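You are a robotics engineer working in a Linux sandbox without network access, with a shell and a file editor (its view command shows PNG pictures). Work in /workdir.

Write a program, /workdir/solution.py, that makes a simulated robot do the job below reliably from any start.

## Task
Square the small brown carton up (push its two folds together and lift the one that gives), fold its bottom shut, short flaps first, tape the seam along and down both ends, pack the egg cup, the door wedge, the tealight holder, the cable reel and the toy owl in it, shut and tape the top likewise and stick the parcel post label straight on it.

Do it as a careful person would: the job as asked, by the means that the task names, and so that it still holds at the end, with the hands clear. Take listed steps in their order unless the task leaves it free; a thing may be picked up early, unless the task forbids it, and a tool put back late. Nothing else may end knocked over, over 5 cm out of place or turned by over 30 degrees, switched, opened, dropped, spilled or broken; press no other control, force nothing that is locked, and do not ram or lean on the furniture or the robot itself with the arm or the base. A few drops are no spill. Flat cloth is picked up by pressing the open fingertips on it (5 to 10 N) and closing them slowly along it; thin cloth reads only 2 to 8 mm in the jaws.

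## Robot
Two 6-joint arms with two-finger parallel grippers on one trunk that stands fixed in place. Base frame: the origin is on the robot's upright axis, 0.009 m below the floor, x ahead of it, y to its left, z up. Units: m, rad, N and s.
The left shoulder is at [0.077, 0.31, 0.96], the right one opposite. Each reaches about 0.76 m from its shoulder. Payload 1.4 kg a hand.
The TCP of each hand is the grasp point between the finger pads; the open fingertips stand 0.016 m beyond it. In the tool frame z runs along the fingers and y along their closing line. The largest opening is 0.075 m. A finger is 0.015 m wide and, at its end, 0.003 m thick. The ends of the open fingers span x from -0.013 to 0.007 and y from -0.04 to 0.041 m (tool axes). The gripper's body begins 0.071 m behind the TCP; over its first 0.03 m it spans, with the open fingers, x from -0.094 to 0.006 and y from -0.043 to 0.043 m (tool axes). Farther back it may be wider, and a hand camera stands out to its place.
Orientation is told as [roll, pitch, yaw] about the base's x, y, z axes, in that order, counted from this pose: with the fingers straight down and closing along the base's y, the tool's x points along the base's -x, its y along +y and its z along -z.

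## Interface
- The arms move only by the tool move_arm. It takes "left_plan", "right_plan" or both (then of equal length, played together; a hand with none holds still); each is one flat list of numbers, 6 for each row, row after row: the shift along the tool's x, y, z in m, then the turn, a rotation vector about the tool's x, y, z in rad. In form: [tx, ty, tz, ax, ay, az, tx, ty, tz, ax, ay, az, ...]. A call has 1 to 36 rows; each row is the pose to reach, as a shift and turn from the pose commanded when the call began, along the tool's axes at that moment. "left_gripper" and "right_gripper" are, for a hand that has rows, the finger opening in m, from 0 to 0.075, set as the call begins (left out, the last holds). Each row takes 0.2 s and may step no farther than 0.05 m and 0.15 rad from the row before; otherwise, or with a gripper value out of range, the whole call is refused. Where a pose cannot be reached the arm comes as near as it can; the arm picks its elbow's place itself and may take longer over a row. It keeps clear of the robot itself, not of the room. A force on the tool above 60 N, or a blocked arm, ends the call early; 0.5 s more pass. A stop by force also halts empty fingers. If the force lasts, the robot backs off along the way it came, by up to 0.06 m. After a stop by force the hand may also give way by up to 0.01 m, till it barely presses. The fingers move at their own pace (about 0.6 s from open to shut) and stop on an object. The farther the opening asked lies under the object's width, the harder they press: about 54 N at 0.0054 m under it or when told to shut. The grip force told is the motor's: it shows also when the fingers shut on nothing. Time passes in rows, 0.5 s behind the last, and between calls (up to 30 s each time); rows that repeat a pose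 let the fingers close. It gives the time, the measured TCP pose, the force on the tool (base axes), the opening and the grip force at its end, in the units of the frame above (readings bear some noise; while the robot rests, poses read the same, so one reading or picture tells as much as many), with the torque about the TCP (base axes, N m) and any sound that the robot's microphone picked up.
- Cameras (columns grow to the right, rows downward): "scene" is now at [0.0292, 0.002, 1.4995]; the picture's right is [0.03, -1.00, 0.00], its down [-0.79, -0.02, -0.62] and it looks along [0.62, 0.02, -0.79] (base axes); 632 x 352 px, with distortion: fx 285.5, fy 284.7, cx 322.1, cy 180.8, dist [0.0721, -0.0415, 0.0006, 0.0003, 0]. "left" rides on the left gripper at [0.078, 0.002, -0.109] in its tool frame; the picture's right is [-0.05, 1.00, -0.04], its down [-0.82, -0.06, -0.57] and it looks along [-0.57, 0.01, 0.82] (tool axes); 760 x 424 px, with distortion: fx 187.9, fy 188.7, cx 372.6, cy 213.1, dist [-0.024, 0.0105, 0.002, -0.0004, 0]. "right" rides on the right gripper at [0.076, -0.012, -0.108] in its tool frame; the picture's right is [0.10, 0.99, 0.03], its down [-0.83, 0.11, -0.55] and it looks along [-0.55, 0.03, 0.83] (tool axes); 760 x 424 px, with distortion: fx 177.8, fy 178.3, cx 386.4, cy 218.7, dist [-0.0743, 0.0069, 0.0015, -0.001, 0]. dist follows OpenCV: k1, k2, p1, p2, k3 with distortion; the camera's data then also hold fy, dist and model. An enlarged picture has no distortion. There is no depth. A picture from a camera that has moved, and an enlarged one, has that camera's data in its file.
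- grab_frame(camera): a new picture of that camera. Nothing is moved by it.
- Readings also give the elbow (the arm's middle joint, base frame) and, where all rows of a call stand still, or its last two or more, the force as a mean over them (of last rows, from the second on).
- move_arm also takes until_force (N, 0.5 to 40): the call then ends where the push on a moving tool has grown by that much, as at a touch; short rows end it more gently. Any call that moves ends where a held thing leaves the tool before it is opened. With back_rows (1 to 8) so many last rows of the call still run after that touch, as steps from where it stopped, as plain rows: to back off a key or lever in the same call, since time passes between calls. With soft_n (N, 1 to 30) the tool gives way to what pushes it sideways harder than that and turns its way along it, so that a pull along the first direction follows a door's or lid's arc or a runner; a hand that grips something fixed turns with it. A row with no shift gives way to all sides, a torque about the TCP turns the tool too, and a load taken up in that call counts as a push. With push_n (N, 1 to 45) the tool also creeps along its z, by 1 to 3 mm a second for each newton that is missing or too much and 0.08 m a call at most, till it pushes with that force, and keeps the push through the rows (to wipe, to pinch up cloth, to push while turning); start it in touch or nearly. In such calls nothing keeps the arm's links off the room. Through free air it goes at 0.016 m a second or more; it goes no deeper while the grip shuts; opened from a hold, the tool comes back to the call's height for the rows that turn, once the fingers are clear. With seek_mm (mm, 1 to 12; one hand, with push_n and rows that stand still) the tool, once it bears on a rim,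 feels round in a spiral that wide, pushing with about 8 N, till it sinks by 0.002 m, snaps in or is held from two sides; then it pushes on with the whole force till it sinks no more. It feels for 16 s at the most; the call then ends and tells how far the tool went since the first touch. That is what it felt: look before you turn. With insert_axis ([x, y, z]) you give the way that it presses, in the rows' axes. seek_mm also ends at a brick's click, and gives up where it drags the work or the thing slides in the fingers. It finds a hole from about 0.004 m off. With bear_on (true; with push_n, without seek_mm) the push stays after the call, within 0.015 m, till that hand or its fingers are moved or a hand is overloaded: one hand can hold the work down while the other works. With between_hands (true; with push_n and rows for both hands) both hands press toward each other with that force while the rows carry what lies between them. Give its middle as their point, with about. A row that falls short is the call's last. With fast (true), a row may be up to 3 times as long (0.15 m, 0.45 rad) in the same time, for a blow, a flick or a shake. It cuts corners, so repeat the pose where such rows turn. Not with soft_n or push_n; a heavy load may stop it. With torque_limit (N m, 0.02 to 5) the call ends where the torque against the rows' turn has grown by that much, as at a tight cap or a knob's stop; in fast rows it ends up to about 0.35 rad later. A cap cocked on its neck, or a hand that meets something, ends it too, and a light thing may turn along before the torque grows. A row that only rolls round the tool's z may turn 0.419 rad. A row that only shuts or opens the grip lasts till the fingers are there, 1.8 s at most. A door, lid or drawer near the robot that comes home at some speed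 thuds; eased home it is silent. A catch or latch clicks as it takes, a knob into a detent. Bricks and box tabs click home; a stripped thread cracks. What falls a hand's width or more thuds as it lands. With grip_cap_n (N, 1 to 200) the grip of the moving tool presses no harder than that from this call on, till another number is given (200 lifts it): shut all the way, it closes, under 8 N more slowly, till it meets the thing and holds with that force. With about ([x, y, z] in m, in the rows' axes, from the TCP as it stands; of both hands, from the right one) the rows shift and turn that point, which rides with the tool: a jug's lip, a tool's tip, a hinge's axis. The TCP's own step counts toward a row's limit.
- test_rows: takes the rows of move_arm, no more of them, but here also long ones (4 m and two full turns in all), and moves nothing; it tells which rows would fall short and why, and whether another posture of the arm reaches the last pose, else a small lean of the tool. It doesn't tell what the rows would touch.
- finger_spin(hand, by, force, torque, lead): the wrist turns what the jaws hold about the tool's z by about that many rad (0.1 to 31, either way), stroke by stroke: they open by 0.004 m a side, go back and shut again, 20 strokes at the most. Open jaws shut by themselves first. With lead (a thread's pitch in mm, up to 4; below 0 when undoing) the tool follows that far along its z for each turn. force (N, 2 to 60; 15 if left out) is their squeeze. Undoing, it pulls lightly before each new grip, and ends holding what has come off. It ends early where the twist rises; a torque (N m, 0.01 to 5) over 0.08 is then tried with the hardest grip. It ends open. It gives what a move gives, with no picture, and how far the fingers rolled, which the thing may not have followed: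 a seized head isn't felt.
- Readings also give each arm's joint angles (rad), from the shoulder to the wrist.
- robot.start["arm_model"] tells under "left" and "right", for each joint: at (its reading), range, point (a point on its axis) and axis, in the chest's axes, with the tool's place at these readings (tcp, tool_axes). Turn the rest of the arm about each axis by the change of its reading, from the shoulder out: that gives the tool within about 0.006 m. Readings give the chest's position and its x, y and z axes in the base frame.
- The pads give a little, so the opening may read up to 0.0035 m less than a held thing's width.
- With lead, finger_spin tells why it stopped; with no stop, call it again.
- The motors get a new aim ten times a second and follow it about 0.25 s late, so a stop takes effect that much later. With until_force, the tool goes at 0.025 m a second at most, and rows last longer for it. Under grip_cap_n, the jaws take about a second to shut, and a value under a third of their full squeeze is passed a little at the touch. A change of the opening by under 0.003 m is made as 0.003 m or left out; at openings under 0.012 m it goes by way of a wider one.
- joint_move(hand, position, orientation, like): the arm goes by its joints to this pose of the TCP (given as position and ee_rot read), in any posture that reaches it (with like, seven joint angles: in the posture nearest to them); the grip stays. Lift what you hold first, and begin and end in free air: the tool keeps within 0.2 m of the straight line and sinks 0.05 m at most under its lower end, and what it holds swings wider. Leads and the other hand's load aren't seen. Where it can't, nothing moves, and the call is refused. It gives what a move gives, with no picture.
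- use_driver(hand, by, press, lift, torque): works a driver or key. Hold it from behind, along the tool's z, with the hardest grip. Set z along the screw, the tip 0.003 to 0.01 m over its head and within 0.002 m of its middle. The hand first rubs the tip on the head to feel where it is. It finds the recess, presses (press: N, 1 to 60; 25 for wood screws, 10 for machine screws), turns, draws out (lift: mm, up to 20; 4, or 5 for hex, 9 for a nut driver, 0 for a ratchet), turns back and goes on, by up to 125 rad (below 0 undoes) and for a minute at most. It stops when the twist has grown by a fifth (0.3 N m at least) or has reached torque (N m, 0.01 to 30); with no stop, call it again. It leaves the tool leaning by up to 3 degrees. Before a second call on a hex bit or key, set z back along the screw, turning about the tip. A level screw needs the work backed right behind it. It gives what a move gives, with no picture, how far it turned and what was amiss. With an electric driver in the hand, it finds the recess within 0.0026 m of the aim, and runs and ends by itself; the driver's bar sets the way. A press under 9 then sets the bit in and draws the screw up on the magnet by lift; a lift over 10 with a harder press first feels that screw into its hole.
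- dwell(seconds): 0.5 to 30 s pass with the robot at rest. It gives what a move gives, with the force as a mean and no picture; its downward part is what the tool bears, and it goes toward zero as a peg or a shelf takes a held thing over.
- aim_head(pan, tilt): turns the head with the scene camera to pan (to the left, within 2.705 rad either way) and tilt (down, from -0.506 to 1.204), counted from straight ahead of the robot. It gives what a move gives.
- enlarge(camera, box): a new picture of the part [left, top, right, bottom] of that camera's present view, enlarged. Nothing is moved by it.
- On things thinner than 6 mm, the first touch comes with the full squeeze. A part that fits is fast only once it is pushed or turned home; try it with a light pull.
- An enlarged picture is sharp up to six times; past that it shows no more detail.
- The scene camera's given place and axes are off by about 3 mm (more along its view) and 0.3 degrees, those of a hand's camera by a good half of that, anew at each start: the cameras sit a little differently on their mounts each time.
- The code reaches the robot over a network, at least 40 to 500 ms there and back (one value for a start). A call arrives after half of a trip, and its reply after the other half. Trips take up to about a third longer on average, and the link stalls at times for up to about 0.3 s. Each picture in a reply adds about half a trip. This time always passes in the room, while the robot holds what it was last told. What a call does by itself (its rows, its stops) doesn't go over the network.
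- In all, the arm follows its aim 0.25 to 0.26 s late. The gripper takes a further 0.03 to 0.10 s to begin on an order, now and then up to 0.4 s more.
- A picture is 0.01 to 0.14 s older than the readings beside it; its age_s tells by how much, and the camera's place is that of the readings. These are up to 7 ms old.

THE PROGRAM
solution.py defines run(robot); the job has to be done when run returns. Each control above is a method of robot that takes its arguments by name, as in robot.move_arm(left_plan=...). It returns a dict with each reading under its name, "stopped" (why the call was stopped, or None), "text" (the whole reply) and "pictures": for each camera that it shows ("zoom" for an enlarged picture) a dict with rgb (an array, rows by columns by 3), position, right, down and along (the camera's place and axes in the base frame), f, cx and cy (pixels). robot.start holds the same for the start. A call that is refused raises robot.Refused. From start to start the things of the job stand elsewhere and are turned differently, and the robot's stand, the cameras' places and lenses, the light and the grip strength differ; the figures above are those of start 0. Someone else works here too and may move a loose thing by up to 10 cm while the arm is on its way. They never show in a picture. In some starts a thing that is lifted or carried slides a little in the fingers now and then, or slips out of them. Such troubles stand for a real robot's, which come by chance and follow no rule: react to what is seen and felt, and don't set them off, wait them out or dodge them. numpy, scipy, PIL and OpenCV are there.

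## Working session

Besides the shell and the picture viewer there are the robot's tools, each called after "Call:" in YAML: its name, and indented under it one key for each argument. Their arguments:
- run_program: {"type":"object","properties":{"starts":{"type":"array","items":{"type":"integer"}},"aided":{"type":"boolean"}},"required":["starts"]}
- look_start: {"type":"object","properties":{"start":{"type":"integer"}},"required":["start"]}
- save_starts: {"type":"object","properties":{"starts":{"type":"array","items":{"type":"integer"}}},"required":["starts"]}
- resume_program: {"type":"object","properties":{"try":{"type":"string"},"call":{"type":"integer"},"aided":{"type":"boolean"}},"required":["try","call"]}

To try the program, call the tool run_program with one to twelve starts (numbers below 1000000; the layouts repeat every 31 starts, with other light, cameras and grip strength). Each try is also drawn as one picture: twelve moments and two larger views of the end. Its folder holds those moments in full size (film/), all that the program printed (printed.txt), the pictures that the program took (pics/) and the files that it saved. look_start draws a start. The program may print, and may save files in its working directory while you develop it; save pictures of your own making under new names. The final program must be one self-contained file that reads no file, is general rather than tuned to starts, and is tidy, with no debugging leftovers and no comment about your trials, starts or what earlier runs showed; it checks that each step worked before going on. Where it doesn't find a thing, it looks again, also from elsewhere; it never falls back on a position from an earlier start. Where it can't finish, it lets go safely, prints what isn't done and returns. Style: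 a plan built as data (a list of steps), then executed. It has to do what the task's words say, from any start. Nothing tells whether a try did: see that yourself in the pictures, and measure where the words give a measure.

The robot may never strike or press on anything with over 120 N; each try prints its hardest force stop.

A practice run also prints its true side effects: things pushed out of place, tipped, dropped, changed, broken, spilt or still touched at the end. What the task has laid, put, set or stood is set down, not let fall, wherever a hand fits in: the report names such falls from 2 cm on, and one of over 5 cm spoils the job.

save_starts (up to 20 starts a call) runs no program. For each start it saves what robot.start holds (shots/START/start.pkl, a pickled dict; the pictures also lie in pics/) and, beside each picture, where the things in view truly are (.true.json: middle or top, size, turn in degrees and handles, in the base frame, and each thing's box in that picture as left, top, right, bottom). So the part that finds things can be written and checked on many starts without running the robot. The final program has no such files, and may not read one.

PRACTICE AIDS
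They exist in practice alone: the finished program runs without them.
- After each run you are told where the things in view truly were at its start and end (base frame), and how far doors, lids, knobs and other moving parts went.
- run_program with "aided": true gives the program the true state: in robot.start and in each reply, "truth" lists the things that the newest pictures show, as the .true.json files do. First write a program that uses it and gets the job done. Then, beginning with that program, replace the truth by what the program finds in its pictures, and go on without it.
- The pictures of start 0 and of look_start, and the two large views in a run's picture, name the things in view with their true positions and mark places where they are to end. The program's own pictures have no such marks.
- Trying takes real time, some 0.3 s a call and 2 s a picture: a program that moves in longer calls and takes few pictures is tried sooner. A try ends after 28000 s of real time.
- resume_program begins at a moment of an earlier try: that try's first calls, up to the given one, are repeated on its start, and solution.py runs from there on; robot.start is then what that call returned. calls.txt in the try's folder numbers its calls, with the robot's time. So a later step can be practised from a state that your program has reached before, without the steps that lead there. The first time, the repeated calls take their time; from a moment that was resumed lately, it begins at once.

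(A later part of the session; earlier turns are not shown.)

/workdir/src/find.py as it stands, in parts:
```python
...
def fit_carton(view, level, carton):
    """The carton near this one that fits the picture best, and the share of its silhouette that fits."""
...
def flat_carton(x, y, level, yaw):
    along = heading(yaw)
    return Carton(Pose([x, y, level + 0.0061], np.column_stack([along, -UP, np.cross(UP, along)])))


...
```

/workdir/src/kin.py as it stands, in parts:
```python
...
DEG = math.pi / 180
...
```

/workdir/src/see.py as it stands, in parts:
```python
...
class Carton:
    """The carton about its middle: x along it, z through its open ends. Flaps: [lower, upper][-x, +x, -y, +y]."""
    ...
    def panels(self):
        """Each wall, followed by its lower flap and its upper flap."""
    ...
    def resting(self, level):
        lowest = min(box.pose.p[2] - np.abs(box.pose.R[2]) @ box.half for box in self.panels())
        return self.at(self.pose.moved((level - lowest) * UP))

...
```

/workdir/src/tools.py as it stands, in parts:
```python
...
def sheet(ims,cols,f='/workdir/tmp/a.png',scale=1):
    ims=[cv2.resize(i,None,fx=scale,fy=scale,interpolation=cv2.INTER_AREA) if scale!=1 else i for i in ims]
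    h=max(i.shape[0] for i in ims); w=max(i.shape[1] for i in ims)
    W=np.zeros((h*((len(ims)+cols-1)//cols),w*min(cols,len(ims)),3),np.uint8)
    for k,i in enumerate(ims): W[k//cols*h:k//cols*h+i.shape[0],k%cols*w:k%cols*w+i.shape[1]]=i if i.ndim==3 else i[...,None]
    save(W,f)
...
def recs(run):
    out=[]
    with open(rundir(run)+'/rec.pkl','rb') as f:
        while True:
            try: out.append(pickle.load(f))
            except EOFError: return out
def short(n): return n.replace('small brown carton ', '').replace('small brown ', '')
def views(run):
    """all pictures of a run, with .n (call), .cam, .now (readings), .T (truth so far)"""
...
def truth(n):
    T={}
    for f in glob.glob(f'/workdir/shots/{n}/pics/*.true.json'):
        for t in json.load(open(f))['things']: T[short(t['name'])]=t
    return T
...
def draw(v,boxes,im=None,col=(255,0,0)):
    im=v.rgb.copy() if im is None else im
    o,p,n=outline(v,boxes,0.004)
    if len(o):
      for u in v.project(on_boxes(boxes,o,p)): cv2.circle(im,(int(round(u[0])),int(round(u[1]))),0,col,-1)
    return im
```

```bash
cd /workdir && A='lw|.bf' ./lg 056_start12 190 | sed -n '/square the carton/,$p' | cut -c1-190 | head -70
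```

```text
===== square the carton up attempt 0 call 76 t 134.4 cpu 7
choose slide l [10, 30] 0.24 
choose slide r [0, 10] 0.21 
carton [0.476 -0.278 0.741] yaw -92.9 corner 2.0 [0 0 0 0 0 0 0 0] share 0.92 cover 1.00 off [0 0 0]
carton [0.459 -0.293 0.741] yaw -89.2 corner 2.0 [0 0 0 0 0 0 0 0] share 0.93 cover 1.00 off [20 16 0]
 true [2 -74 5] -89.0 0 bbf=0 fbf=0 lbf=0 lw=2 rbf=0
choose square_up l [0, 30] 0.32 
choose square_up r [30, 35] 0.96 
choose square_up r [10] 0.20 
carton [0.459 -0.294 0.741] yaw -89.2 corner 2.0 [0 0 0 0 0 0 0 0] share 0.93 cover 1.00 off [0 0 0]
>> [([2, 2, -1]), ([0, 10, 0])] [0.5 -7.1 -9.6] [-0.7 4.4 -0.2] [0.46, -0.203, 0.735] -89.0 0 bbf=0 fbf=0? lbf=0 lw=2 rbf=0
>> [([0, -1, 0]), ([-3, 14, -1])] [0.2 -13.3 -8.7] [-0.2 14.1 2 ] [0.459, -0.203, 0.735] -90.0 0 bbf=0 fbf=0? lbf=0 lw=11 rbf=0
>> [([1, 2, -1]), ([-3, 4, -4])] [0.2 -7.9 -9.3] [0 8.5 0.2] [0.459, -0.203, 0.743] -90.0 4 bbf=0? fbf=0? lbf=0 lw=17 rbf=0
>> [([1, 3, -1]), ([0, -5, -5])] [-0.3 -2.9 -4.9] [0.5 4.1 -0.2] [0.46, -0.204, 0.738] -89.0 1 bbf=0? fbf=0? lbf=0 lw=51 rbf=0
>> [([2, 2, 0]), ([0, 3, 0])] [-0.3 -2.5 -4.9] [0 1.6 0 ] [0.459, -0.205, 0.736] -89.0 1 bbf=0? fbf=0? lbf=0 lw=84 rbf=0
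>> [([-1, 1, -8]), ([-8, -10, -26])] [0 0.4 0.7] [0 0.3 -1.6] [0.444, -0.229, 0.734] -93.0 0 bbf=0? fbf=0? lbf=0 lw=133 rbf=0
>> [([-1, 2, -8]), ([-5, -6, -5])] [-0.1 0 0.4] [0.3 1.6 -8.3] [0.447, -0.179, 0.734] -92.0 0 bbf=0? fbf=0? lbf=0 lw=135 rbf=0
>> held [-0.1 0 0.4] [0.3 1.6 -8.2] [0.447, -0.179, 0.734] -92.0 0 bbf=0? fbf=0? lbf=0 lw=135 rbf=0
carton [0.451 -0.169 0.813] yaw -91.7 corner 92.8 [0 1 0 0 1 2 0 2] share 0.61 cover 0.99 off [-7 47 0]
 true [3 3 77] -91.0 0 bbf=0 fbf=0 lbf=0 lw=92 rbf=0
===== stand the carton bottom up attempt 0 call 105 t 304.4 cpu 9
choose lead_by_flap r [25, 70, 0, 1] 0.46 
lead right 0.46
carton [0.450 -0.169 0.813] yaw -91.7 corner 92.8 [0 1 0 1 1 2 0 2] share 0.70 cover 0.99 off [-1 0 0]
>> 0.003 [-0.2 -0.1 1.9] [1.4 -0.5 -2.9] [0.286, -0.173, 0.85] -92.0 67 bbf=-2 fbf=0 lbf=0 lw=88 rbf=0
carton [0.387 -0.190 0.861] yaw -95.3 corner 92.3 [2 1 -11 0 0 1 0 -3] share 0.78 cover 0.99 off [-2 0 0]
 true [77 -8 0] -95.0 90 bbf=-2 fbf=0 lbf=0 lw=87 rbf=0
===== lay the tape gun ready attempt 0 call 116 t 341.7 cpu 12
===== fold the short bottom flaps attempt 0 call 116 t 341.7 cpu 12
choose lead_by_flap r [1, 20, -1] 0.28 
lead right 0.28
carton [0.387 -0.19 0.861] yaw -95.4 corner 92.2 [2 1 -11 0 0 1 0 -3] share 0.80 cover 0.99 off [0 0 0]
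>> 0.002 [-0.2 -0.1 1.9] [0 -0.4 0.4] [0.329, -0.181, 0.859] -89.0 90 bbf=-2 fbf=0 lbf=0 lw=87 rbf=0
carton [0.405 -0.190 0.861] yaw -89.2 corner 93.4 [1 0 0 0 0 1 -1 -2] share 0.96 cover 0.99 off [-5 0 0]
 true [79 -1 0] -89.0 90 bbf=-2 fbf=0 lbf=0 lw=86 rbf=0
steer 0.6 l 1,0,0,0,0,1,1 r 0,0,0,0,0,0,0
carton [0.404 -0.190 0.861] yaw -89.2 corner 93.5 [1 1 0 0 0 1 -1 -3] share 0.97 cover 0.99 off [0 0 0]
>> 1.1 1.3 gain 1.00 [3 0 -3] [0.3 -2 -0.4] [0.2 2.3 0.4] [0.29, -0.2, 0.859] -66.0 90 bbf=-3 fbf=0 lbf=1 lw=70 rbf=0
>> 2.4 2.6 gain 1.00 [2 1 -2] [0.3 -3 -2.5] [-0.2 2 0.6] [0.308, -0.202, 0.859] -56.0 90 bbf=-3 fbf=0 lbf=1 lw=56 rbf=0
>> 3.7 3.9 gain 1.00 [1 -2 3] [0.2 -1.6 -2 ] [-0.2 1.1 0.6] [0.318, -0.209, 0.859] -50.0 90 bbf=-4 fbf=0 lbf=1 lw=49 rbf=0
>> 5.0 5.5 gain 1.00 [1 -7 2] [0.1 -1.1 -1.3] [-0.5 -0.1 0.8] [0.329, -0.22, 0.859] -43.0 90 bbf=-4 fbf=0 lbf=1 lw=47 rbf=0
>> 6.0 6.0 gain 1.00 [-1 -4 5] [0.3 -1.9 -4.5] [-0.6 -0.3 0.7] [0.333, -0.221, 0.859] -43.0 90 bbf=-3 fbf=0 lbf=1 lw=46 rbf=0
carton [0.412 -0.169 0.862] yaw -98.4 corner 103.7 [1 6 2 0 47 -2 -1 -2] share 0.12 cover 0.47 off [7 21 1]
carton [0.410 -0.232 0.863 ] yaw -43.5 corner 122.4 [-4 0 1 -3 46 0 -4 -2] share 0.65 cover 0.88 off [5 -42 1]
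carton [0.409 -0.231 0.863] yaw -43.5 corner 122.4 [-3 0 1 -2 5 0 -4 -2] share 0.72 cover 0.97 off [4 -42 2]
 true [79 19 -3] -43.0 88 bbf=-3 fbf=0 lbf=1 lw=57 rbf=0
steer 0.7 r 2,1,1,0,0,0,1 l 0,0,0,0,0,0,0
carton [0.403 -0.246 0.864 ] yaw -49.2 corner 115.6 [-3 0 1 -3 4 -1 -2 0] share 0.23 cover 0.39 off [-6 -14 1]
carton [0.225 -0.117 0.863] yaw -55.0 corner 111.4 [-3 2 1 -2 5 1 -3 -3] share 0.13 cover 0.56 off [-184 114 0]
>> 1.1 1.6 gain 1.00 [-5 -1 0] [2 -3.7 -0.7] [-1.2 0.7 0.8] [0.361, -0.321, 0.891] -7.0 108 bbf=-5 fbf=0 lbf=-7 lw=63 rbf=1
>> 2.7 3.4 gain 1.00 [2 0 -1] [4.5 -7.7 -1.8] [-1.8 0.8 -0.6] [0.351, -0.304, 0.881] 3.0 117 bbf=-6 fbf=0 lbf=-9 lw=49 rbf=1
>> 4.5 4.9 gain 1.00 [0 -1 0] [3.5 -4.8 -1 ] [-0.9 0.6 -3 ] [0.342, -0.292, 0.871] 8.0 123 bbf=-6 fbf=0 lbf=-11 lw=49 rbf=1
>> 6.0 6.0 gain 1.00 [8 6 10] [1.9 -1.4 0.3] [-0.1 0.7 -2.8] [0.342, -0.291, 0.886] 12.0 137 bbf=-2 fbf=0 lbf=-11 lw=49 rbf=1
carton [0.406 -0.211 0.863] yaw -39.3 corner 118.5 [-3 2 0 -2 6 47 -4 -2] share 0.04 cover 0.33 off [-3 20 0]
carton [0.408 -0.196 0.862] yaw 12.9 corner 127.8 [5 0 2 6 5 44 -1 -2] share 0.19 cover 0.85 off [-1 35 -1]
carton [0.346 -0.200 0.863] yaw 2.5 corner 117.4 [-3 1 1 2 5 17 -8 -2] share 0.20 cover 0.77 off [-63 32 0]
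carton [0.386 -0.203 0.863] yaw -46.9 corner 118.5 [-3 0 2 -2 5 48 -4 -4] share 0.17 cover 0.39 off [-23 28 0]
carton [0.412 -0.152 0.864] yaw 13.7 corner 108.3 [-3 0 1 -9 5 47 -14 -2] share 0.19 cover 0.75 off [2 79 1]
carton [0.362 -0.139 0.863] yaw -76.0 corner 109.9 [-3 0 1 -2 7 -1 -8 -5] share 0.12 cover 0.62 off [-47 93 0]
carton [0.386 -0.203 0.863] yaw -47.2 corner 118.1 [-3 0 2 -2 5 48 -4 -4] share 0.16 cover 0.38 off [-23 28 0]
carton [0.398 -0.153 0.864] yaw 13.7 corner 98.8 [-3 0 1 -6 5 47 -13 -2] share 0.20 cover 0.74 off [-11 78 1]
carton [0.391 -0.189 0.863] yaw -107.1 corner 121.0 [-3 3 1 -2 5 0 -7 1] share 0.06 cover 0.71 off [-18 42 0]
carton [0.409 -0.231 0.863] yaw -43.5 corner 122.4 [-3 0 1 -2 5 47 -4 -2] share 0.00 cover 1.00 off [0 0 0]
carton [0.433 -0.361 0.863] yaw -133.5 corner 122.4 [-3 0 1 -2 5 47 -4 -2] share 0.00 cover 1.00 off [24 -130 0]
carton [0.433 -0.361 0.863] yaw -133.5 corner 122.4 [-3 0 1 -2 5 0 -4 -2] share 0.00 cover 1.00 off [24 -130 0]
carton [0.406 -0.226 0.862] yaw -44.4 corner 121.6 [-3 0 1 -2 5 47 -4 -2] share 0.48 cover 1.00 off [-3 6 -1]
 true [-24 -37 -13] 15.0 179 bbf=-1? fbf=0 lbf=0 lw=63 rbf=1?
steer 9.9 l 2,0,0,0,1,4,22 r 2,1,0,0,4,7,37
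carton [0.382 -0.209 0.862] yaw -43.2 corner 122.4 [-3 0 1 -2 5 48 -4 2] share 0.21 cover 0.43 off [-24 17 0]
carton [0.451 -0.147 0.863] yaw 14.2 corner 111.4 [1 0 1 -14 5 47 -12 -2] share 0.23 cover 0.63 off [45 79 1]
```

```bash
cd /workdir && cat src/tools.py | head -80; grep -n -A60 'fold the short bottom flaps attempt 0' runs/056_start12/log.txt | sed -n 22,62p | cut -c1-170
```

```text
"""offline helpers"""
import sys, json, glob, pickle, os, time
sys.path.insert(0,'/workdir/src')
from rig import *
from PIL import Image
np.set_printoptions(precision=4,suppress=True,linewidth=170)
Pose.__repr__ = lambda s: '[%.4f %.4f %.4f | %.1f %.1f %.1f]' % (*s.p, *np.degrees(to_rpy(s.R)))
ARM={h:Arm(h) for h in HANDS}
def load(f):
    f=sorted(glob.glob(f))[0] if '*' in f else f
    d=json.load(open(f[:-4]+'.json')); d['rgb']=np.array(Image.open(f).convert('RGB'))
    v=View(d); v.file=f
    return v
def ortho(v,frame,x0,x1,y0,y1,res,grid=None):
    xs=np.arange(x0,x1,res); ys=np.arange(y1,y0,-res)
    X,Y=np.meshgrid(xs,ys)
    uv=v.project(frame.at(np.stack([X,Y,0*X],-1))).astype(np.float32)
    im=cv2.remap(v.rgb,uv[...,0],uv[...,1],cv2.INTER_CUBIC)
    if grid:
        o=im.copy()
        for x in np.arange(np.ceil(x0/grid),x1/grid):
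            c=int(round((x*grid-x0)/res)); cv2.line(o,(c,0),(c,im.shape[0]),(255,255,255),1); cv2.putText(im,'%d'%round(x*grid*1000),(c+1,10),0,0.33,(255,255,0))
        for y in np.arange(np.ceil(y0/grid),y1/grid):
            c=int(round((y1-y*grid)/res)); cv2.line(o,(0,c),(im.shape[1],c),(255,255,255),1); cv2.putText(im,'%d'%round(y*grid*1000),(1,c-1),0,0.33,(255,255,0))
        im=(0.8*im+0.2*o).astype(np.uint8)
    return im
def save(im,f='/workdir/tmp/a.png'): Image.fromarray(im).save(f)
def sheet(ims,cols,f='/workdir/tmp/a.png',scale=1):
    ims=[cv2.resize(i,None,fx=scale,fy=scale,interpolation=cv2.INTER_AREA) if scale!=1 else i for i in ims]
    h=max(i.shape[0] for i in ims); w=max(i.shape[1] for i in ims)
    W=np.zeros((h*((len(ims)+cols-1)//cols),w*min(cols,len(ims)),3),np.uint8)
    for k,i in enumerate(ims): W[k//cols*h:k//cols*h+i.shape[0],k%cols*w:k%cols*w+i.shape[1]]=i if i.ndim==3 else i[...,None]
    save(W,f)
def rundir(run): return sorted(glob.glob('/workdir/runs/%s*'%run if 'start' not in run else '/workdir/runs/'+run))[0]
def recs(run):
    out=[]
    with open(rundir(run)+'/rec.pkl','rb') as f:
        while True:
            try: out.append(pickle.load(f))
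            except EOFError: return out
def short(n): return n.replace('small brown carton ', '').replace('small brown ', '')
def views(run):
    """all pictures of a run, with .n (call), .cam, .now (readings), .T (truth so far)"""
    fs=[f for f in sorted(glob.glob(rundir(run)+'/pics/*.png'),key=lambda f:int(os.path.basename(f).split('_')[0])) if not os.path.basename(f).startswith('000')]
    rs=recs(run); k=sum(r['name'] in('grab_frame','enlarge') for r in rs)
    out=[];now=None;T={}
    metas=[(f,json.load(open(f[:-4]+'.json'))) for f in fs]; i=0
    for r in rs:
        if 'left_position' in r: now=r
        for t in r.get('truth',[]): T[short(t['name'])]=dict(t,n=r['n'])
        if r['name'] in('grab_frame','enlarge'):
            c=list(r['cams'].values())[0]
            j=next((j for j in range(i,len(metas)) if abs(metas[j][1]['f']-c['f'])<.01 and abs(metas[j][1]['cx']-c['cx'])<.01 and np.allclose(metas[j][1]['position'],c['position'],atol=1e-5)),None)
            if j is None: continue
            i=j+1
            v=load(metas[j][0]); v.n=r['n']; v.cam=r['args']['camera']; v.now=now; v.T=dict(T); v.zoom=r['name']=='enlarge'
            if v.cam in HANDS and now:
                v.mount=P(now,v.cam).inv()*v.pose; v.q=ARM[v.cam].joints(now[v.cam+'_joint angles']); v.pose=ARM[v.cam].forward(v.q+r['offset'][v.cam])*v.mount
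            if now: v.arms=arms_of(now,r['offset'])
            out.append(v)
    return out
def P(r,h): return Pose(r[h+'_position'],from_rpy(r[h+'_ee_rot']))
def start(n): return pickle.load(open(f'/workdir/shots/{n}/start.pkl','rb'))
def truth(n):
    T={}
    for f in glob.glob(f'/workdir/shots/{n}/pics/*.true.json'):
        for t in json.load(open(f))['things']: T[short(t['name'])]=t
    return T
from see import *
def arms_of(now,off=None):
    b=[ARM[h].balls(ARM[h].joints(now[h+'_joint angles'])+(0 if off is None else off[h]),now[h+'_gripper_width']) for h in HANDS]
    return np.vstack([x[0] for x in b]),np.concatenate([x[1] for x in b])
def draw(v,boxes,im=None,col=(255,0,0)):
    im=v.rgb.copy() if im is None else im
    o,p,n=outline(v,boxes,0.004)
    if len(o):
      for u in v.project(on_boxes(boxes,o,p)): cv2.circle(im,(int(round(u[0])),int(round(u[1]))),0,col,-1)
    return im
303-     r [0.1022 -0.5204 1.0008 | -0.2 -0.1 -74.6] F[0.0, -0.8, 0.3] w0.0496
304-#126 enlarge t=None {'camera': 'scene', 'box': [221, 106, 469, 244]}
305-carton [ 0.4051 -0.1904  0.8615] yaw -89.2 corner 93.4 [ 1.  0. -0. -0. -0.  1. -1. -2.] share 0.96 cover 0.99 off [-5. -0.  0.]
306-  true [79. -1. -0.] -89.0 90 bbf:-2 btf:0 bw:93 fbf:0 ftf:0? lbf:0 ltf:1? lw:86 rbf:0 rtf:0 rw:86
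307-steer 0.6 l 1,0,0,0,0,1,1 r 0,0,0,0,0,0,0
308-#127 move_arm t=370.3 {'left_gripper': 0.0}
309-     l [0.4038 -0.0373 0.9782 | -23.7 -43.7 -52.5] F[-1.1, 0.2, 0.7] w0.0000
310-#128 move_arm t=374.1 {'right_gripper': 0.0}
311-     r [0.4004 -0.3454 0.9044 | -35.6 55.3 -150.6] F[0.0, -0.5, 0.8] w0.0000
312-#129 enlarge t=None {'camera': 'scene', 'box': [222, 107, 470, 245]}
313-carton [ 0.4048 -0.1902  0.8615] yaw -89.2 corner 93.5 [ 1.  1.  0. -0. -0.  1. -1. -3.] share 0.97 cover 0.99 off [-0.  0.  0.]
314-#130 move_arm t=375.8 
315-     l [0.4027 -0.0617 0.9804 | -24.0 -44.4 -53.0] F[-1.1, 1.3, -0.3] w0.0000
316-     r [0.4017 -0.3190 0.8973 | -37.7 54.7 -152.3] F[0.5, -2.2, -1.0] w0.0000
317-#131 move_arm t=377.0 
318-     l [0.3995 -0.0833 0.9794 | -24.4 -44.3 -53.1] F[-2.0, 1.7, -0.3] w0.0000
319-     r [0.4013 -0.3175 0.8977 | -37.6 54.8 -152.2] F[1.0, -2.3, -1.5] w0.0000
320->> 1.1 1.3 gain 1.00 [ 3. -0. -3.] [ 0.3 -2.  -0.4] [0.2 2.3 0.4] [0.29, -0.2, 0.859] -66.0 90 bbf:-3 btf:0? bw:109 fbf:0 ftf:0? lbf:1 ltf:0? lw:70 rbf:0 rtf:0 rw:70
321-#132 move_arm t=378.4 
322-     l [0.3998 -0.1038 0.9703 | -24.8 -44.9 -53.7] F[-1.6, 1.6, 1.0] w0.0000
323-     r [0.4006 -0.3154 0.8985 | -38.1 54.6 -152.4] F[1.6, -0.8, 0.0] w0.0000
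324->> 2.4 2.6 gain 1.00 [ 2.  1. -2.] [ 0.3 -3.  -2.5] [-0.2  2.   0.6] [0.308, -0.202, 0.859] -56.0 90 bbf:-3 btf:0? bw:124 fbf:0 ftf:0? lbf:1 ltf:0? lw:56 rbf:0 rtf:0 
325-#133 move_arm t=379.8 
326-     l [0.3999 -0.1177 0.9522 | -24.2 -43.7 -53.2] F[-1.6, 1.9, 0.7] w0.0000
327-     r [0.4006 -0.3154 0.8985 | -38.1 54.6 -152.4] F[-0.9, -1.4, -0.9] w0.0000
328->> 3.7 3.9 gain 1.00 [ 1. -2.  3.] [ 0.2 -1.6 -2. ] [-0.2  1.1  0.6] [0.318, -0.209, 0.859] -50.0 90 bbf:-4 btf:0? bw:130 fbf:0 ftf:0? lbf:1 ltf:0? lw:49 rbf:0 rtf:0 
329-#134 move_arm t=381.2 
330-     l [0.3992 -0.1246 0.9298 | -23.3 -42.0 -53.3] F[0.0, 1.8, 1.0] w0.0000
331-     r [0.4004 -0.3152 0.8975 | -37.9 54.7 -152.2] F[0.1, -0.5, 1.0] w0.0000
332->> 5.0 5.5 gain 1.00 [ 1. -7.  2.] [ 0.1 -1.1 -1.3] [-0.5 -0.1  0.8] [0.329, -0.22, 0.859] -43.0 90 bbf:-4 btf:0? bw:132 fbf:0 ftf:0? lbf:1 ltf:0? lw:47 rbf:0 rtf:0 r
333-#135 move_arm t=382.4 
334-     l [0.4015 -0.1294 0.9191 | -23.1 -41.8 -53.3] F[-1.0, 1.9, 4.3] w0.0000
335-     r [0.4028 -0.3184 0.8989 | -37.3 54.9 -152.2] F[0.6, -1.2, -0.4] w0.0000
336->> 6.0 6.0 gain 1.00 [-1. -4.  5.] [ 0.3 -1.9 -4.5] [-0.6 -0.3  0.7] [0.333, -0.221, 0.859] -43.0 90 bbf:-3 btf:0? bw:134 fbf:0 ftf:0? lbf:1 ltf:0? lw:46 rbf:0 rtf:0 
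337-#136 move_arm t=384.6 
338-     l [0.3999 -0.1303 0.9780 | -24.0 -42.6 -52.7] F[-1.7, 1.8, -1.6] w0.0000
339-     r [0.4033 -0.3425 0.9039 | -36.5 55.7 -152.0] F[-1.0, 1.4, 0.9] w0.0000
340-#137 enlarge t=None {'camera': 'scene', 'box': [222, 107, 470, 245]}
341-carton [ 0.4125 -0.1691  0.8623] yaw -98.4 corner 103.7 [ 1.  6.  2. -0. 47. -2. -1. -2.] share 0.12 cover 0.47 off [ 7. 21.  1.]
342-carton [ 0.4101 -0.232   0.863 ] yaw -43.5 corner 122.4 [-4.  0.  1. -3. 46.  0. -4. -2.] share 0.65 cover 0.88 off [  5. -42.   1.]
```

View /workdir/tmp/a.png

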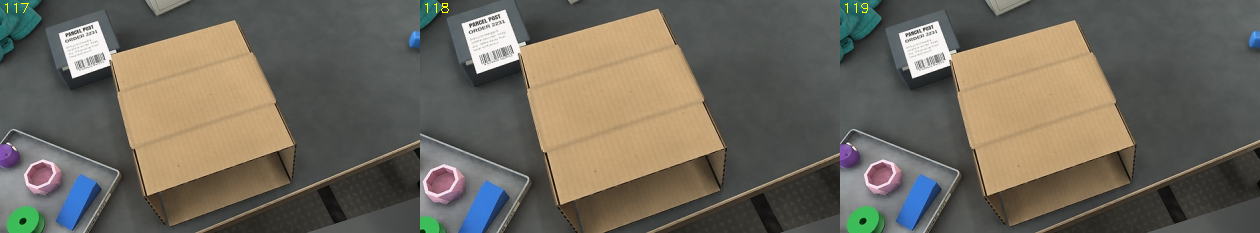

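```bash
cd /workdir && cat > tmp/q.py <<'E'
import sys; sys.path.insert(0,'src')
from tools import *
import find; from find import *
find.log=print
print({tuple(truth(n)['carton']['size']) for n in range(31) if 'size' in truth(n)['carton']} or truth(3)['carton'])
vs={v.n:v for v in views('056_start3')}
v=vs[117]
c=Carton(flat_carton(0.399,-0.054,0.754,-86.7*DEG).pose,92.7*DEG).resting(.754)
ims=[]
for lev in (.754,.750,.746,.742):
    f,s=fit_carton(v,lev,c); print(lev,f.pose,f.corner/DEG,np.round(f.flaps/DEG),s)
    if lev in(.754,.746): ims.append(draw(v,f.panels()))
print(v.rgb.shape)
sheet([i[:, i.shape[1]//5:-i.shape[1]//5] for i in ims],2)
E
python3 tmp/q.py
```

```text
Traceback (most recent call last):
  File "/workdir/tmp/q.py", line 5, in <module>
    print({tuple(truth(n)['carton']['size']) for n in range(31) if 'size' in truth(n)['carton']} or truth(3)['carton'])
                                                                             ~~~~~~~~^^^^^^^^^^
KeyError: 'carton'
```

View /workdir/tmp/a.png

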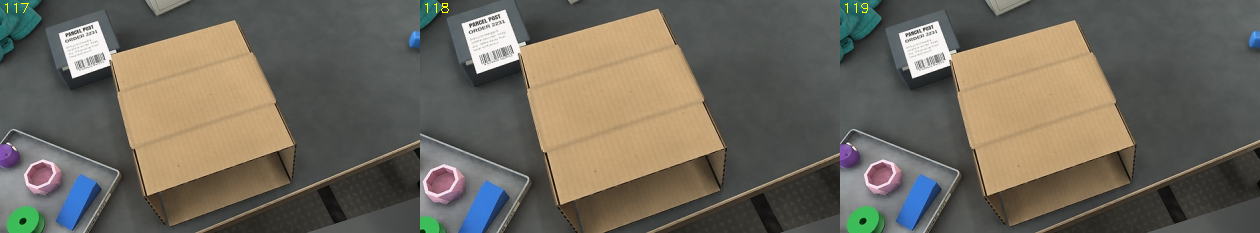

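```bash
cd /workdir && sed -i 's/^print({tuple.*/print({str(truth(n)["carton"].get("size")) for n in range(31) if "carton" in truth(n)})/' tmp/q.py && python3 tmp/q.py
```

```text
{'[0.22, 0.101, 0.004]'}
0.754 [0.3999 -0.0542 0.8383 | -90.0 -0.0 93.4] 92.95378119029036 [[ 0.  0.  0. -4.]
 [ 1. -0.  1.  1.]] 0.30666666666666664
0.75 [0.3989 -0.0542 0.8306 | -89.7 0.0 93.3] 92.91630253387711 [[ 0.  0.  0. -2.]
 [ 1. -0.  0.  0.]] 0.8552631578947368
0.746 [0.3997 -0.0541 0.8305 | -89.9 -0.0 93.4] 92.89511008419001 [[ 0. -0.  0. -5.]
 [ 1. -0.  1.  0.]] 0.8618421052631579
0.742 [0.4004 -0.0538 0.8304 | -90.0 -0.0 93.4] 92.74325348402745 [[ 0. -0.  0. -8.]
 [ 1.  4.  2.  0.]] 0.8169934640522876
(351, 632, 3)
```

```bash
cd /workdir && grep -A24 'square the carton up attempt 0' runs/056_start3/log.txt | cut -c1-150 | tail -18; cat src/rig.py
```

```text
#80 enlarge t=None {'camera': 'scene', 'box': [216, 134, 421, 248]}
carton [ 0.3909 -0.1419  0.761 ] yaw -95.0 corner 2.0 [ 0.  0. -0. -0.  0.  0. -0.  0.] share 0.90 cover 0.99 off [-0.  0.  0.]
#81 move_arm t=147.6 
     l [0.4082 0.0624 0.7687 | -27.0 0.4 -3.9] F[-0.3, 6.3, 5.2] w0.0000
     r [0.3763 -0.3499 0.7728 | 26.0 -0.8 -4.9] F[-0.2, -8.5, 7.8] w0.0106
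#82 move_arm t=150.5 
     l [0.4131 0.0609 0.7695 | -25.3 5.8 -0.2] F[-4.3, 4.5, 4.9] w0.0000
     r [0.4259 -0.3333 0.7729 | 29.0 2.9 -0.3] F[-2.4, -0.5, 1.5] w0.0102
#83 move_arm t=152.6 
     l [0.4352 0.0647 0.8117 | -29.3 0.9 -0.0] F[0.0, -0.7, -0.7] w0.0000
     r [0.4366 -0.3524 0.8165 | 30.0 1.0 0.1] F[-0.6, 0.7, -1.9] w0.0103
#84 move_arm t=157.2 
     l [0.0995 0.5230 1.0000 | -0.3 -0.4 74.5] F[-0.2, 0.5, 0.4] w0.0000
#85 move_arm t=160.4 
     r [0.1019 -0.5233 1.0004 | 0.2 -0.3 -74.4] F[1.1, -0.5, 0.1] w0.0103
#86 enlarge t=None {'camera': 'scene', 'box': [213, 123, 418, 237]}
carton [ 0.3924 -0.137   0.7611] yaw -91.7 corner 2.0 [ 0.  0. -0. -0.  0.  0. -0.  0.] share 0.93 cover 0.99 off [-48.   8.   0.]
  true [ -3. -74.   5.] -92.0 0 bbf:0 btf:0 bw:178 fbf:0 ftf:0 lbf:0 ltf:0 lw:2 rbf:0 rtf:0 rw:2
from kin import *  # LOCAL

# ---------------------------------------------------------------- the robot


class View:
    """A picture with its camera."""

    def __init__(self, d):
        self.rgb = np.ascontiguousarray(d['rgb']).astype(np.uint8)
        u, _, vt = np.linalg.svd(np.column_stack([d['right'], d['down'], d['along']]))
        self.pose = Pose(d['position'], u @ vt)
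        self.K = np.array([[d['f'], 0, d['cx'] - 0.5], [0, d.get('fy', d['f']), d['cy'] - 0.5], [0, 0, 1.0]])
        self.dist = np.array(d.get('dist', np.zeros(5)), float)
        self.h, self.w = self.rgb.shape[:2]

    def project(self, points, pose=None):
        c = (pose or self.pose).local(points)
        z = np.maximum(c[..., 2], 1e-4)
        x, y = c[..., 0] / z, c[..., 1] / z
        k1, k2, p1, p2, k3 = self.dist
        r2 = np.minimum(x * x + y * y, 6.0)
        g = 1 + r2 * (k1 + r2 * (k2 + r2 * k3))
        xd = x * g + 2 * p1 * x * y + p2 * (r2 + 2 * x * x)
        yd = y * g + p1 * (r2 + 2 * y * y) + 2 * p2 * x * y
        return np.stack([self.K[0, 0] * xd + self.K[0, 2], self.K[1, 1] * yd + self.K[1, 2]], -1)

    def shows(self, points, rim=4):
        uv = self.project(points)
        return (self.pose.local(points)[..., 2] > 0.02) & np.all((uv > rim) & (uv < [self.w - rim, self.h - rim]), -1)

    def rays(self, pixels):
        pixels = np.asarray(pixels, float)
        n = cv2.undistortPointsIter(pixels.reshape(-1, 1, 2), self.K, self.dist, None, None,
                                    (cv2.TERM_CRITERIA_COUNT, 30, 0)).reshape(-1, 2)
        return (np.c_[n, np.ones(len(n))] @ self.pose.R.T).reshape(pixels.shape[:-1] + (3,))

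    def on_level(self, pixels, z):
        d = self.rays(pixels)
        return self.pose.p + d * ((z - self.pose.p[2]) / d[..., 2])[..., None]


class Aim(Pose):
    """A pose of the tool, with the force that it is to exert at a point given in its own axes."""

    def __init__(self, pose, force=None, point=None):
        super().__init__(pose.p, pose.R)
        self.force = np.array(getattr(pose, 'force', (0, 0, 0)) if force is None else force, float)
        self.point = np.array(getattr(pose, 'point', (0, 0, 0.013)) if point is None else point, float)

    def toward(self, other, share):
        return Aim(super().toward(other, share), self.force + share * (other.force - self.force), other.point)


PARK = {'left': Pose([0.10, 0.52, 1.0], from_rpy([0, 0, 1.3])), 'right': Pose([0.10, -0.52, 1.0], from_rpy([0, 0, -1.3]))}


class Rig:
    """The robot's controls, in true poses of the base frame."""

    def __init__(self, robot):
        self.robot = robot
        self.now = robot.start
        self.arm = {h: Arm(h) for h in HANDS}
        self.offset = {h: np.zeros(6) for h in HANDS}
        self.lens = {h: Pose(np.zeros(3)) for h in HANDS}
        self.payload = {h: (0.0, np.zeros(3)) for h in HANDS}
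        self.held = {h: None for h in HANDS}
        self.berth, self.whim, self.random = 0.025, 0.0, np.random.default_rng(0)
        self.obstacles = {'stand': [Box(Pose([0.045, 0, 0.6]), (0.115, 0.41, 0.295)),
                                    Box(Pose([-0.04, 0, 1.2]), (0.05, 0.05, 0.4))]}
        self.sent = {h: self.reading(h) for h in HANDS}
        self.aim = {h: Aim(self.pose(h)) for h in HANDS}
        self.camera = {h: View(self.now['pictures'][h]) for h in HANDS}
        for hand, view in self.camera.items():
            view.mount = self.reading(hand).inv() * view.pose

    def reading(self, hand):
        return Pose(self.now[hand + '_position'], from_rpy(self.now[hand + '_ee_rot']))

    def read_joints(self, hand):
        return self.arm[hand].joints(self.now[hand + '_joint angles'])

    def joints(self, hand):
        return self.read_joints(hand) + self.offset[hand]

    def pose(self, hand):
        return self.arm[hand].forward(self.joints(hand))

    def width(self, hand):
        return self.now[hand + '_gripper_width']

    def force(self, hand):
        """What the tool exerts at its aim's point, reckoned from how far the soft joints have given way."""
        arm, q, (weight, middle) = self.arm[hand], self.joints(hand), self.payload[hand]
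        sent = arm.inverse([self.sent[hand].moved(arm.shift)])[0][0] + self.offset[hand]
        torques = (sent - q) * arm.STIFFNESS - arm.torques(q, weight * UP, middle)
        levers = np.column_stack([arm.torques(q, way, self.aim[hand].point) for way in np.eye(3)])
        return np.linalg.lstsq(levers / arm.FRICTION[:, None], torques / arm.FRICTION, rcond=None)[0]

    def call(self, name, **arguments):
        try:
            reply = getattr(self.robot, name)(**arguments)
        except self.robot.Refused as refusal:
            raise Failed('%s was refused: %s' % (name, refusal)) from None
        if 'left_position' in reply:
            self.now = reply
        return reply

    def look(self, camera, box=None):
        """A new picture, or an enlarged part of it."""
        if box is None:
            view = View(self.call('grab_frame', camera=camera)['pictures'][camera])
        else:
            view = View(self.call('enlarge', camera=camera, box=[int(round(b)) for b in box])['pictures']['zoom'])
        if camera in HANDS:
            view.mount = self.reading(camera).inv() * view.pose
            view.pose = self.pose(camera) * self.lens[camera] * view.mount
        view.arms = tuple(np.concatenate(part) for part in zip(*(self.balls(h) for h in HANDS)))
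        return view

    def balls(self, hand, q=None, opening=None):
        return self.arm[hand].balls(self.joints(hand) if q is None else q,
                                    self.width(hand) if opening is None else opening, self.held[hand])

    def room(self, hand, q, opening=None, ignore=()):
        """For each of these postures, how far the arm stays from the obstacles, the other arm and itself."""
        middles, radii = self.balls(hand, q, opening)
        boxes = [box for name, boxes in self.obstacles.items() if name not in ignore for box in boxes]
        things = np.delete(np.min([box.distance(middles) for box in boxes], 0) - radii, Arm.SHOULDER, 1)
        own = norm(middles[:, Arm.OUTRIGGERS, None] - middles[:, None, Arm.UPPER]) - radii[Arm.OUTRIGGERS, None] - radii[Arm.UPPER]
        room = np.minimum(things.min(1), own.min((1, 2)) + 0.02)
        return room if 'arm' in ignore else np.minimum(room, self.apart((middles, radii), self.balls(OTHER[hand])))

    def apart(self, mine, theirs):
        """The gap between the arms' balls, less the berth that the robot insists on round its links."""
        a, b = (np.r_[radii[:18] - 0.01, radii[18:-9], radii[-9:] + self.berth] for _, radii in (mine, theirs))
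        return ((norm(mine[0][:, :, None] - theirs[0]) - b).min(-1) - a).min(-1)

    def route(self, hand, start, goal, opening=None, margin=0.02):
        """Postures that lead from start to goal clear of everything: two random trees, then short cuts."""
        ends = np.array([start, goal])
        at_ends = np.minimum(self.room(hand, ends, opening) - 0.002, margin)
        weights = vec(1, 1, 1, 0.6, 0.6, 0.4)

        def line(a, b):
            return np.linspace(a, b, 2 + int(np.abs((b - a) * weights).sum() / 0.06))

        def clear(a, b):
            q = line(a, b)
            need = (at_ends + 0.04 * norm((q[:, None] - ends) * weights)).min(1)
            return np.all(self.room(hand, q, opening) >= np.minimum(need, margin))

        random = self.random
        low, high = np.maximum(Arm.LOW + [0, .3, .5, .1, .1, .1], ends.min(0) - 0.9), np.minimum(Arm.HIGH - .1, ends.max(0) + 0.9)
        trees, way = ([[start]], [[goal]]), [start, goal] if clear(start, goal) else None
        for attempt in range(0 if way else 1500):
            mine, theirs = trees if attempt % 2 else trees[::-1]
            target = low + (high - low) * random.random(6)
            branch = min(mine, key=lambda b: norm((b[-1] - target) * weights))
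            new = branch[-1] + (target - branch[-1]) * min(1, random.uniform(0.1, 0.6) / norm((target - branch[-1]) * weights))
            if clear(branch[-1], new):
                mine.append(branch + [new])
                facing = min(theirs, key=lambda b: norm((b[-1] - new) * weights))
                if clear(new, facing[-1]):
                    way = (mine[-1] + facing[::-1])[::1 if attempt % 2 else -1]
                    break
        if way is None:
            raise Failed('the %s arm finds no free way' % hand)
        for _ in range(40 if len(way) > 2 else 0):
            i, j = sorted(random.choice(len(way) - 1, 2, replace=False))
            a, b = (way[k] + random.random() * (way[k + 1] - way[k]) for k in (i, j))
            if clear(a, b):
                way[i + 1:j + 1] = [a, b]
        return np.vstack([np.linspace(a, b, 2 + int(np.abs(b - a).max() / 0.1))[1:] for a, b in zip(way, way[1:])])

    def travel(self, hand, goal, opening=None):
        """Goes through free air to a pose, and sets the fingers on the way."""
        arm = self.arm[hand]
        goal = arm.reachable(goal)
        q = arm.inverse([self.aim[hand], goal])[0]
        way = self.route(hand, q[0], q[1], max(self.width(hand), opening or 0))
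        path = [arm.forward(posture) for posture in way[:-1]] + [goal]
        self.move({hand: path}, None if opening is None else {hand: opening}, step=0.048, turn=0.14, rest=1)

    def commands(self, hand, aims):
        """The poses to send so that the soft joints come to rest at these aims."""
        arm = self.arm[hand]
        q = arm.inverse(aims)[0]
        weight, middle = self.payload[hand]
        torques = arm.torques(q, np.array([a.force for a in aims]), np.array([a.point for a in aims]))
        torques += arm.torques(q, weight * UP, middle)
        q = q - self.offset[hand] + torques / arm.STIFFNESS
        q = np.clip(q, arm.LOW + [.01, .01, .3, .01, .01, .01], arm.HIGH - 0.01)
        return [Pose(p - arm.shift, R) for p, R in zip(*arm.chain(q)[:2])]

    def jump(self, hand, pose):
        """Goes to a pose by the joints; this also tells exactly what the arm was last sent."""
        sent = self.commands(hand, [Aim(pose)])[0]
        self.call('joint_move', hand=hand, position=sent.p.tolist(), orientation=to_rpy(sent.R).tolist())
        self.sent[hand], self.aim[hand] = sent, Aim(pose)

    def move(self, paths, grips=None, step=0.03, turn=0.12, rest=0, **options):
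        """Plays the hands' lists of aims together."""
        paths = {h: [Aim(a) for a in (p if isinstance(p, list) else [p])] for h, p in paths.items()}
        rows = {h: [] for h in paths}
        last = {h: self.aim[h] for h in paths}
        for i in range(max(len(p) for p in paths.values())):
            goal = {h: p[min(i, len(p) - 1)] for h, p in paths.items()}
            for h, part in self.divide(last, goal, step, turn).items():
                rows[h] += part
            last = goal
        for h, aims in rows.items():
            for i in np.flatnonzero(self.arm[h].inverse(aims)[1] < 0):
                aims[i] = Aim(self.arm[h].reachable(aims[i]), aims[i].force, aims[i].point)
            last[h], rows[h] = aims[-1], self.commands(h, aims)
        sends = {h: [self.sent[h]] for h in paths}
        for goal in zip(*rows.values()):
            for h, part in self.divide({h: sends[h][-1] for h in paths}, dict(zip(rows, goal)), 0.048, 0.14).items():
                sends[h] += part
        sends = {h: s[1:] + s[-1:] * rest for h, s in sends.items()}
        for first in range(0, len(sends[h]), 36):
            arguments = dict(options)
            for h in paths:
                steps = [self.sent[h].inv() * s for s in sends[h][first:first + 36]]
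                arguments[h + '_plan'] = [float(v) for s in steps for v in (*s.p, *rlog(s.R))]
                if grips and h in grips and first == 0:
                    arguments[h + '_gripper'] = float(grips[h])
            reply = self.call('move_arm', **arguments)
            stopped = reply['stopped'] or ('out of reach' if 'out of reach' in reply['text'] else None)
            self.berth += 0.01 * ('would meet' in reply['text'] and 'body' not in reply['text'])
            for h in paths:
                self.sent[h] = self.reading(h) if stopped else sends[h][first:first + 36][-1]
                self.aim[h] = Aim(self.pose(h)) if stopped else last[h]
            if stopped:
                raise Failed('the move was stopped: %s' % stopped)

    @staticmethod
    def divide(starts, goals, step, turn):
        """Equally many rows for each hand, none longer than this step and turn."""
        n = max(max(norm(goals[h].p - starts[h].p) / step, starts[h].angle_to(goals[h]) / turn,
                    norm(Aim(goals[h]).force - Aim(starts[h]).force) / 2.5) for h in goals)
        n = max(1, math.ceil(n - 1e-6))
        return {h: [starts[h].toward(goals[h], (k + 1) / n) for k in range(n)] for h in goals}

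    def true_up(self, hand):
        """Makes up for what the joints' friction has left the tool short of its aim."""
        aim = self.aim[hand]
        self.move({hand: Aim(aim.moved(np.clip(aim.p - self.pose(hand).p, -0.012, 0.012)), aim.force, aim.point)}, rest=1)
        self.aim[hand] = aim

    def grip(self, hand, width, rows=4, **options):
        self.move({hand: [self.aim[hand]] * rows}, {hand: width}, **options)

    def wait(self, seconds):
        calls = math.ceil(seconds / 30)
        for _ in range(calls):
            self.call('dwell', seconds=max(0.5, seconds / calls))

    def park(self, *hands):
        for hand in hands or [h for h in HANDS if self.held[h] is None]:
            if norm(self.aim[hand].p - PARK[hand].p) > 0.02:
                self.travel(hand, PARK[hand])
```

```bash
cd /workdir && cat > tmp/q.py <<'E'
import sys; sys.path.insert(0,'src')
from tools import *
for r in recs('056_start12'):
    if 127<=r['n']<=132:
        T={short(t['name']):t for t in r.get('truth',[])}
        c=T.get('carton'); print(r['n'],c and (c['centre'],c['yaw'],c['tilt']),{k:(t.get('now'),t.get('centre')) for k,t in T.items() if k in('left wall','left bottom flap','right bottom flap')}, [l for l in r['text'].split('\n') if 'heard' in l])
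E
python3 tmp/q.py; grep -n "def balls" -A28 src/kin.py
```

```text
127 ([0.329, -0.181, 0.859], -89.0, 90) {'left bottom flap': (-0.1, [0.403, -0.072, 0.944]), 'left wall': (86.5, [0.403, -0.072, 0.859]), 'right bottom flap': (-0.0, [0.408, -0.295, 0.944])} []
128 ([0.329, -0.181, 0.859], -89.0, 90) {'left bottom flap': (-0.1, [0.403, -0.072, 0.944]), 'right bottom flap': (-0.0, [0.408, -0.295, 0.944]), 'left wall': (86.5, [0.403, -0.072, 0.859])} []
129 ([0.329, -0.181, 0.859], -89.0, 90) {'left bottom flap': (-0.1, [0.403, -0.072, 0.944]), 'right bottom flap': (-0.0, [0.408, -0.295, 0.944]), 'left wall': (86.5, [0.403, -0.072, 0.859])} []
130 ([0.329, -0.181, 0.859], -89.0, 90) {'left bottom flap': (-0.1, [0.403, -0.072, 0.944]), 'right bottom flap': (-0.0, [0.409, -0.296, 0.944]), 'left wall': (86.5, [0.403, -0.072, 0.859])} []
131 ([0.29, -0.2, 0.859], -66.0, 90) {'right bottom flap': (-0.0, [0.411, -0.296, 0.944]), 'left bottom flap': (1.2, [0.322, -0.092, 0.944]), 'left wall': (70.6, [0.322, -0.091, 0.859])} []
132 ([0.308, -0.202, 0.859], -56.0, 90) {'right bottom flap': (-0.0, [0.446, -0.293, 0.944]), 'left bottom flap': (1.2, [0.323, -0.108, 0.944]), 'left wall': (56.0, [0.323, -0.108, 0.859])} []
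235:    def balls(self, q, opening, held=None):
236-        """Middles and radii of balls that cover the fingers (first), the hand, what it holds and the links."""
237-        p, R, points, _ = self.chain(q)
238-        finger = self.FINGER + [0, opening / 2, 0, 0]
239-        local = np.vstack([finger, finger * [1, -1, 1, 1], self.HAND] + ([] if held is None else [held]))
240-        middles = [p[..., None, :] + np.einsum('...ij,kj->...ki', R, local[:, :3])]
241-        for joint, shares in ((1, (0.0, 0.25, 0.5, 0.75, 1.0)), (2, (0.25, 0.5, 0.75, 1.0))):
242-            a, b = points[..., joint, None, :], points[..., joint + 1, None, :]
243-            middles.append(a + vec(*shares)[:, None] * (b - a))
244-        return np.concatenate(middles, -2), np.r_[local[:, 3], .055, .05, .045, .045, .06, .065, .05, .04, .045]
```

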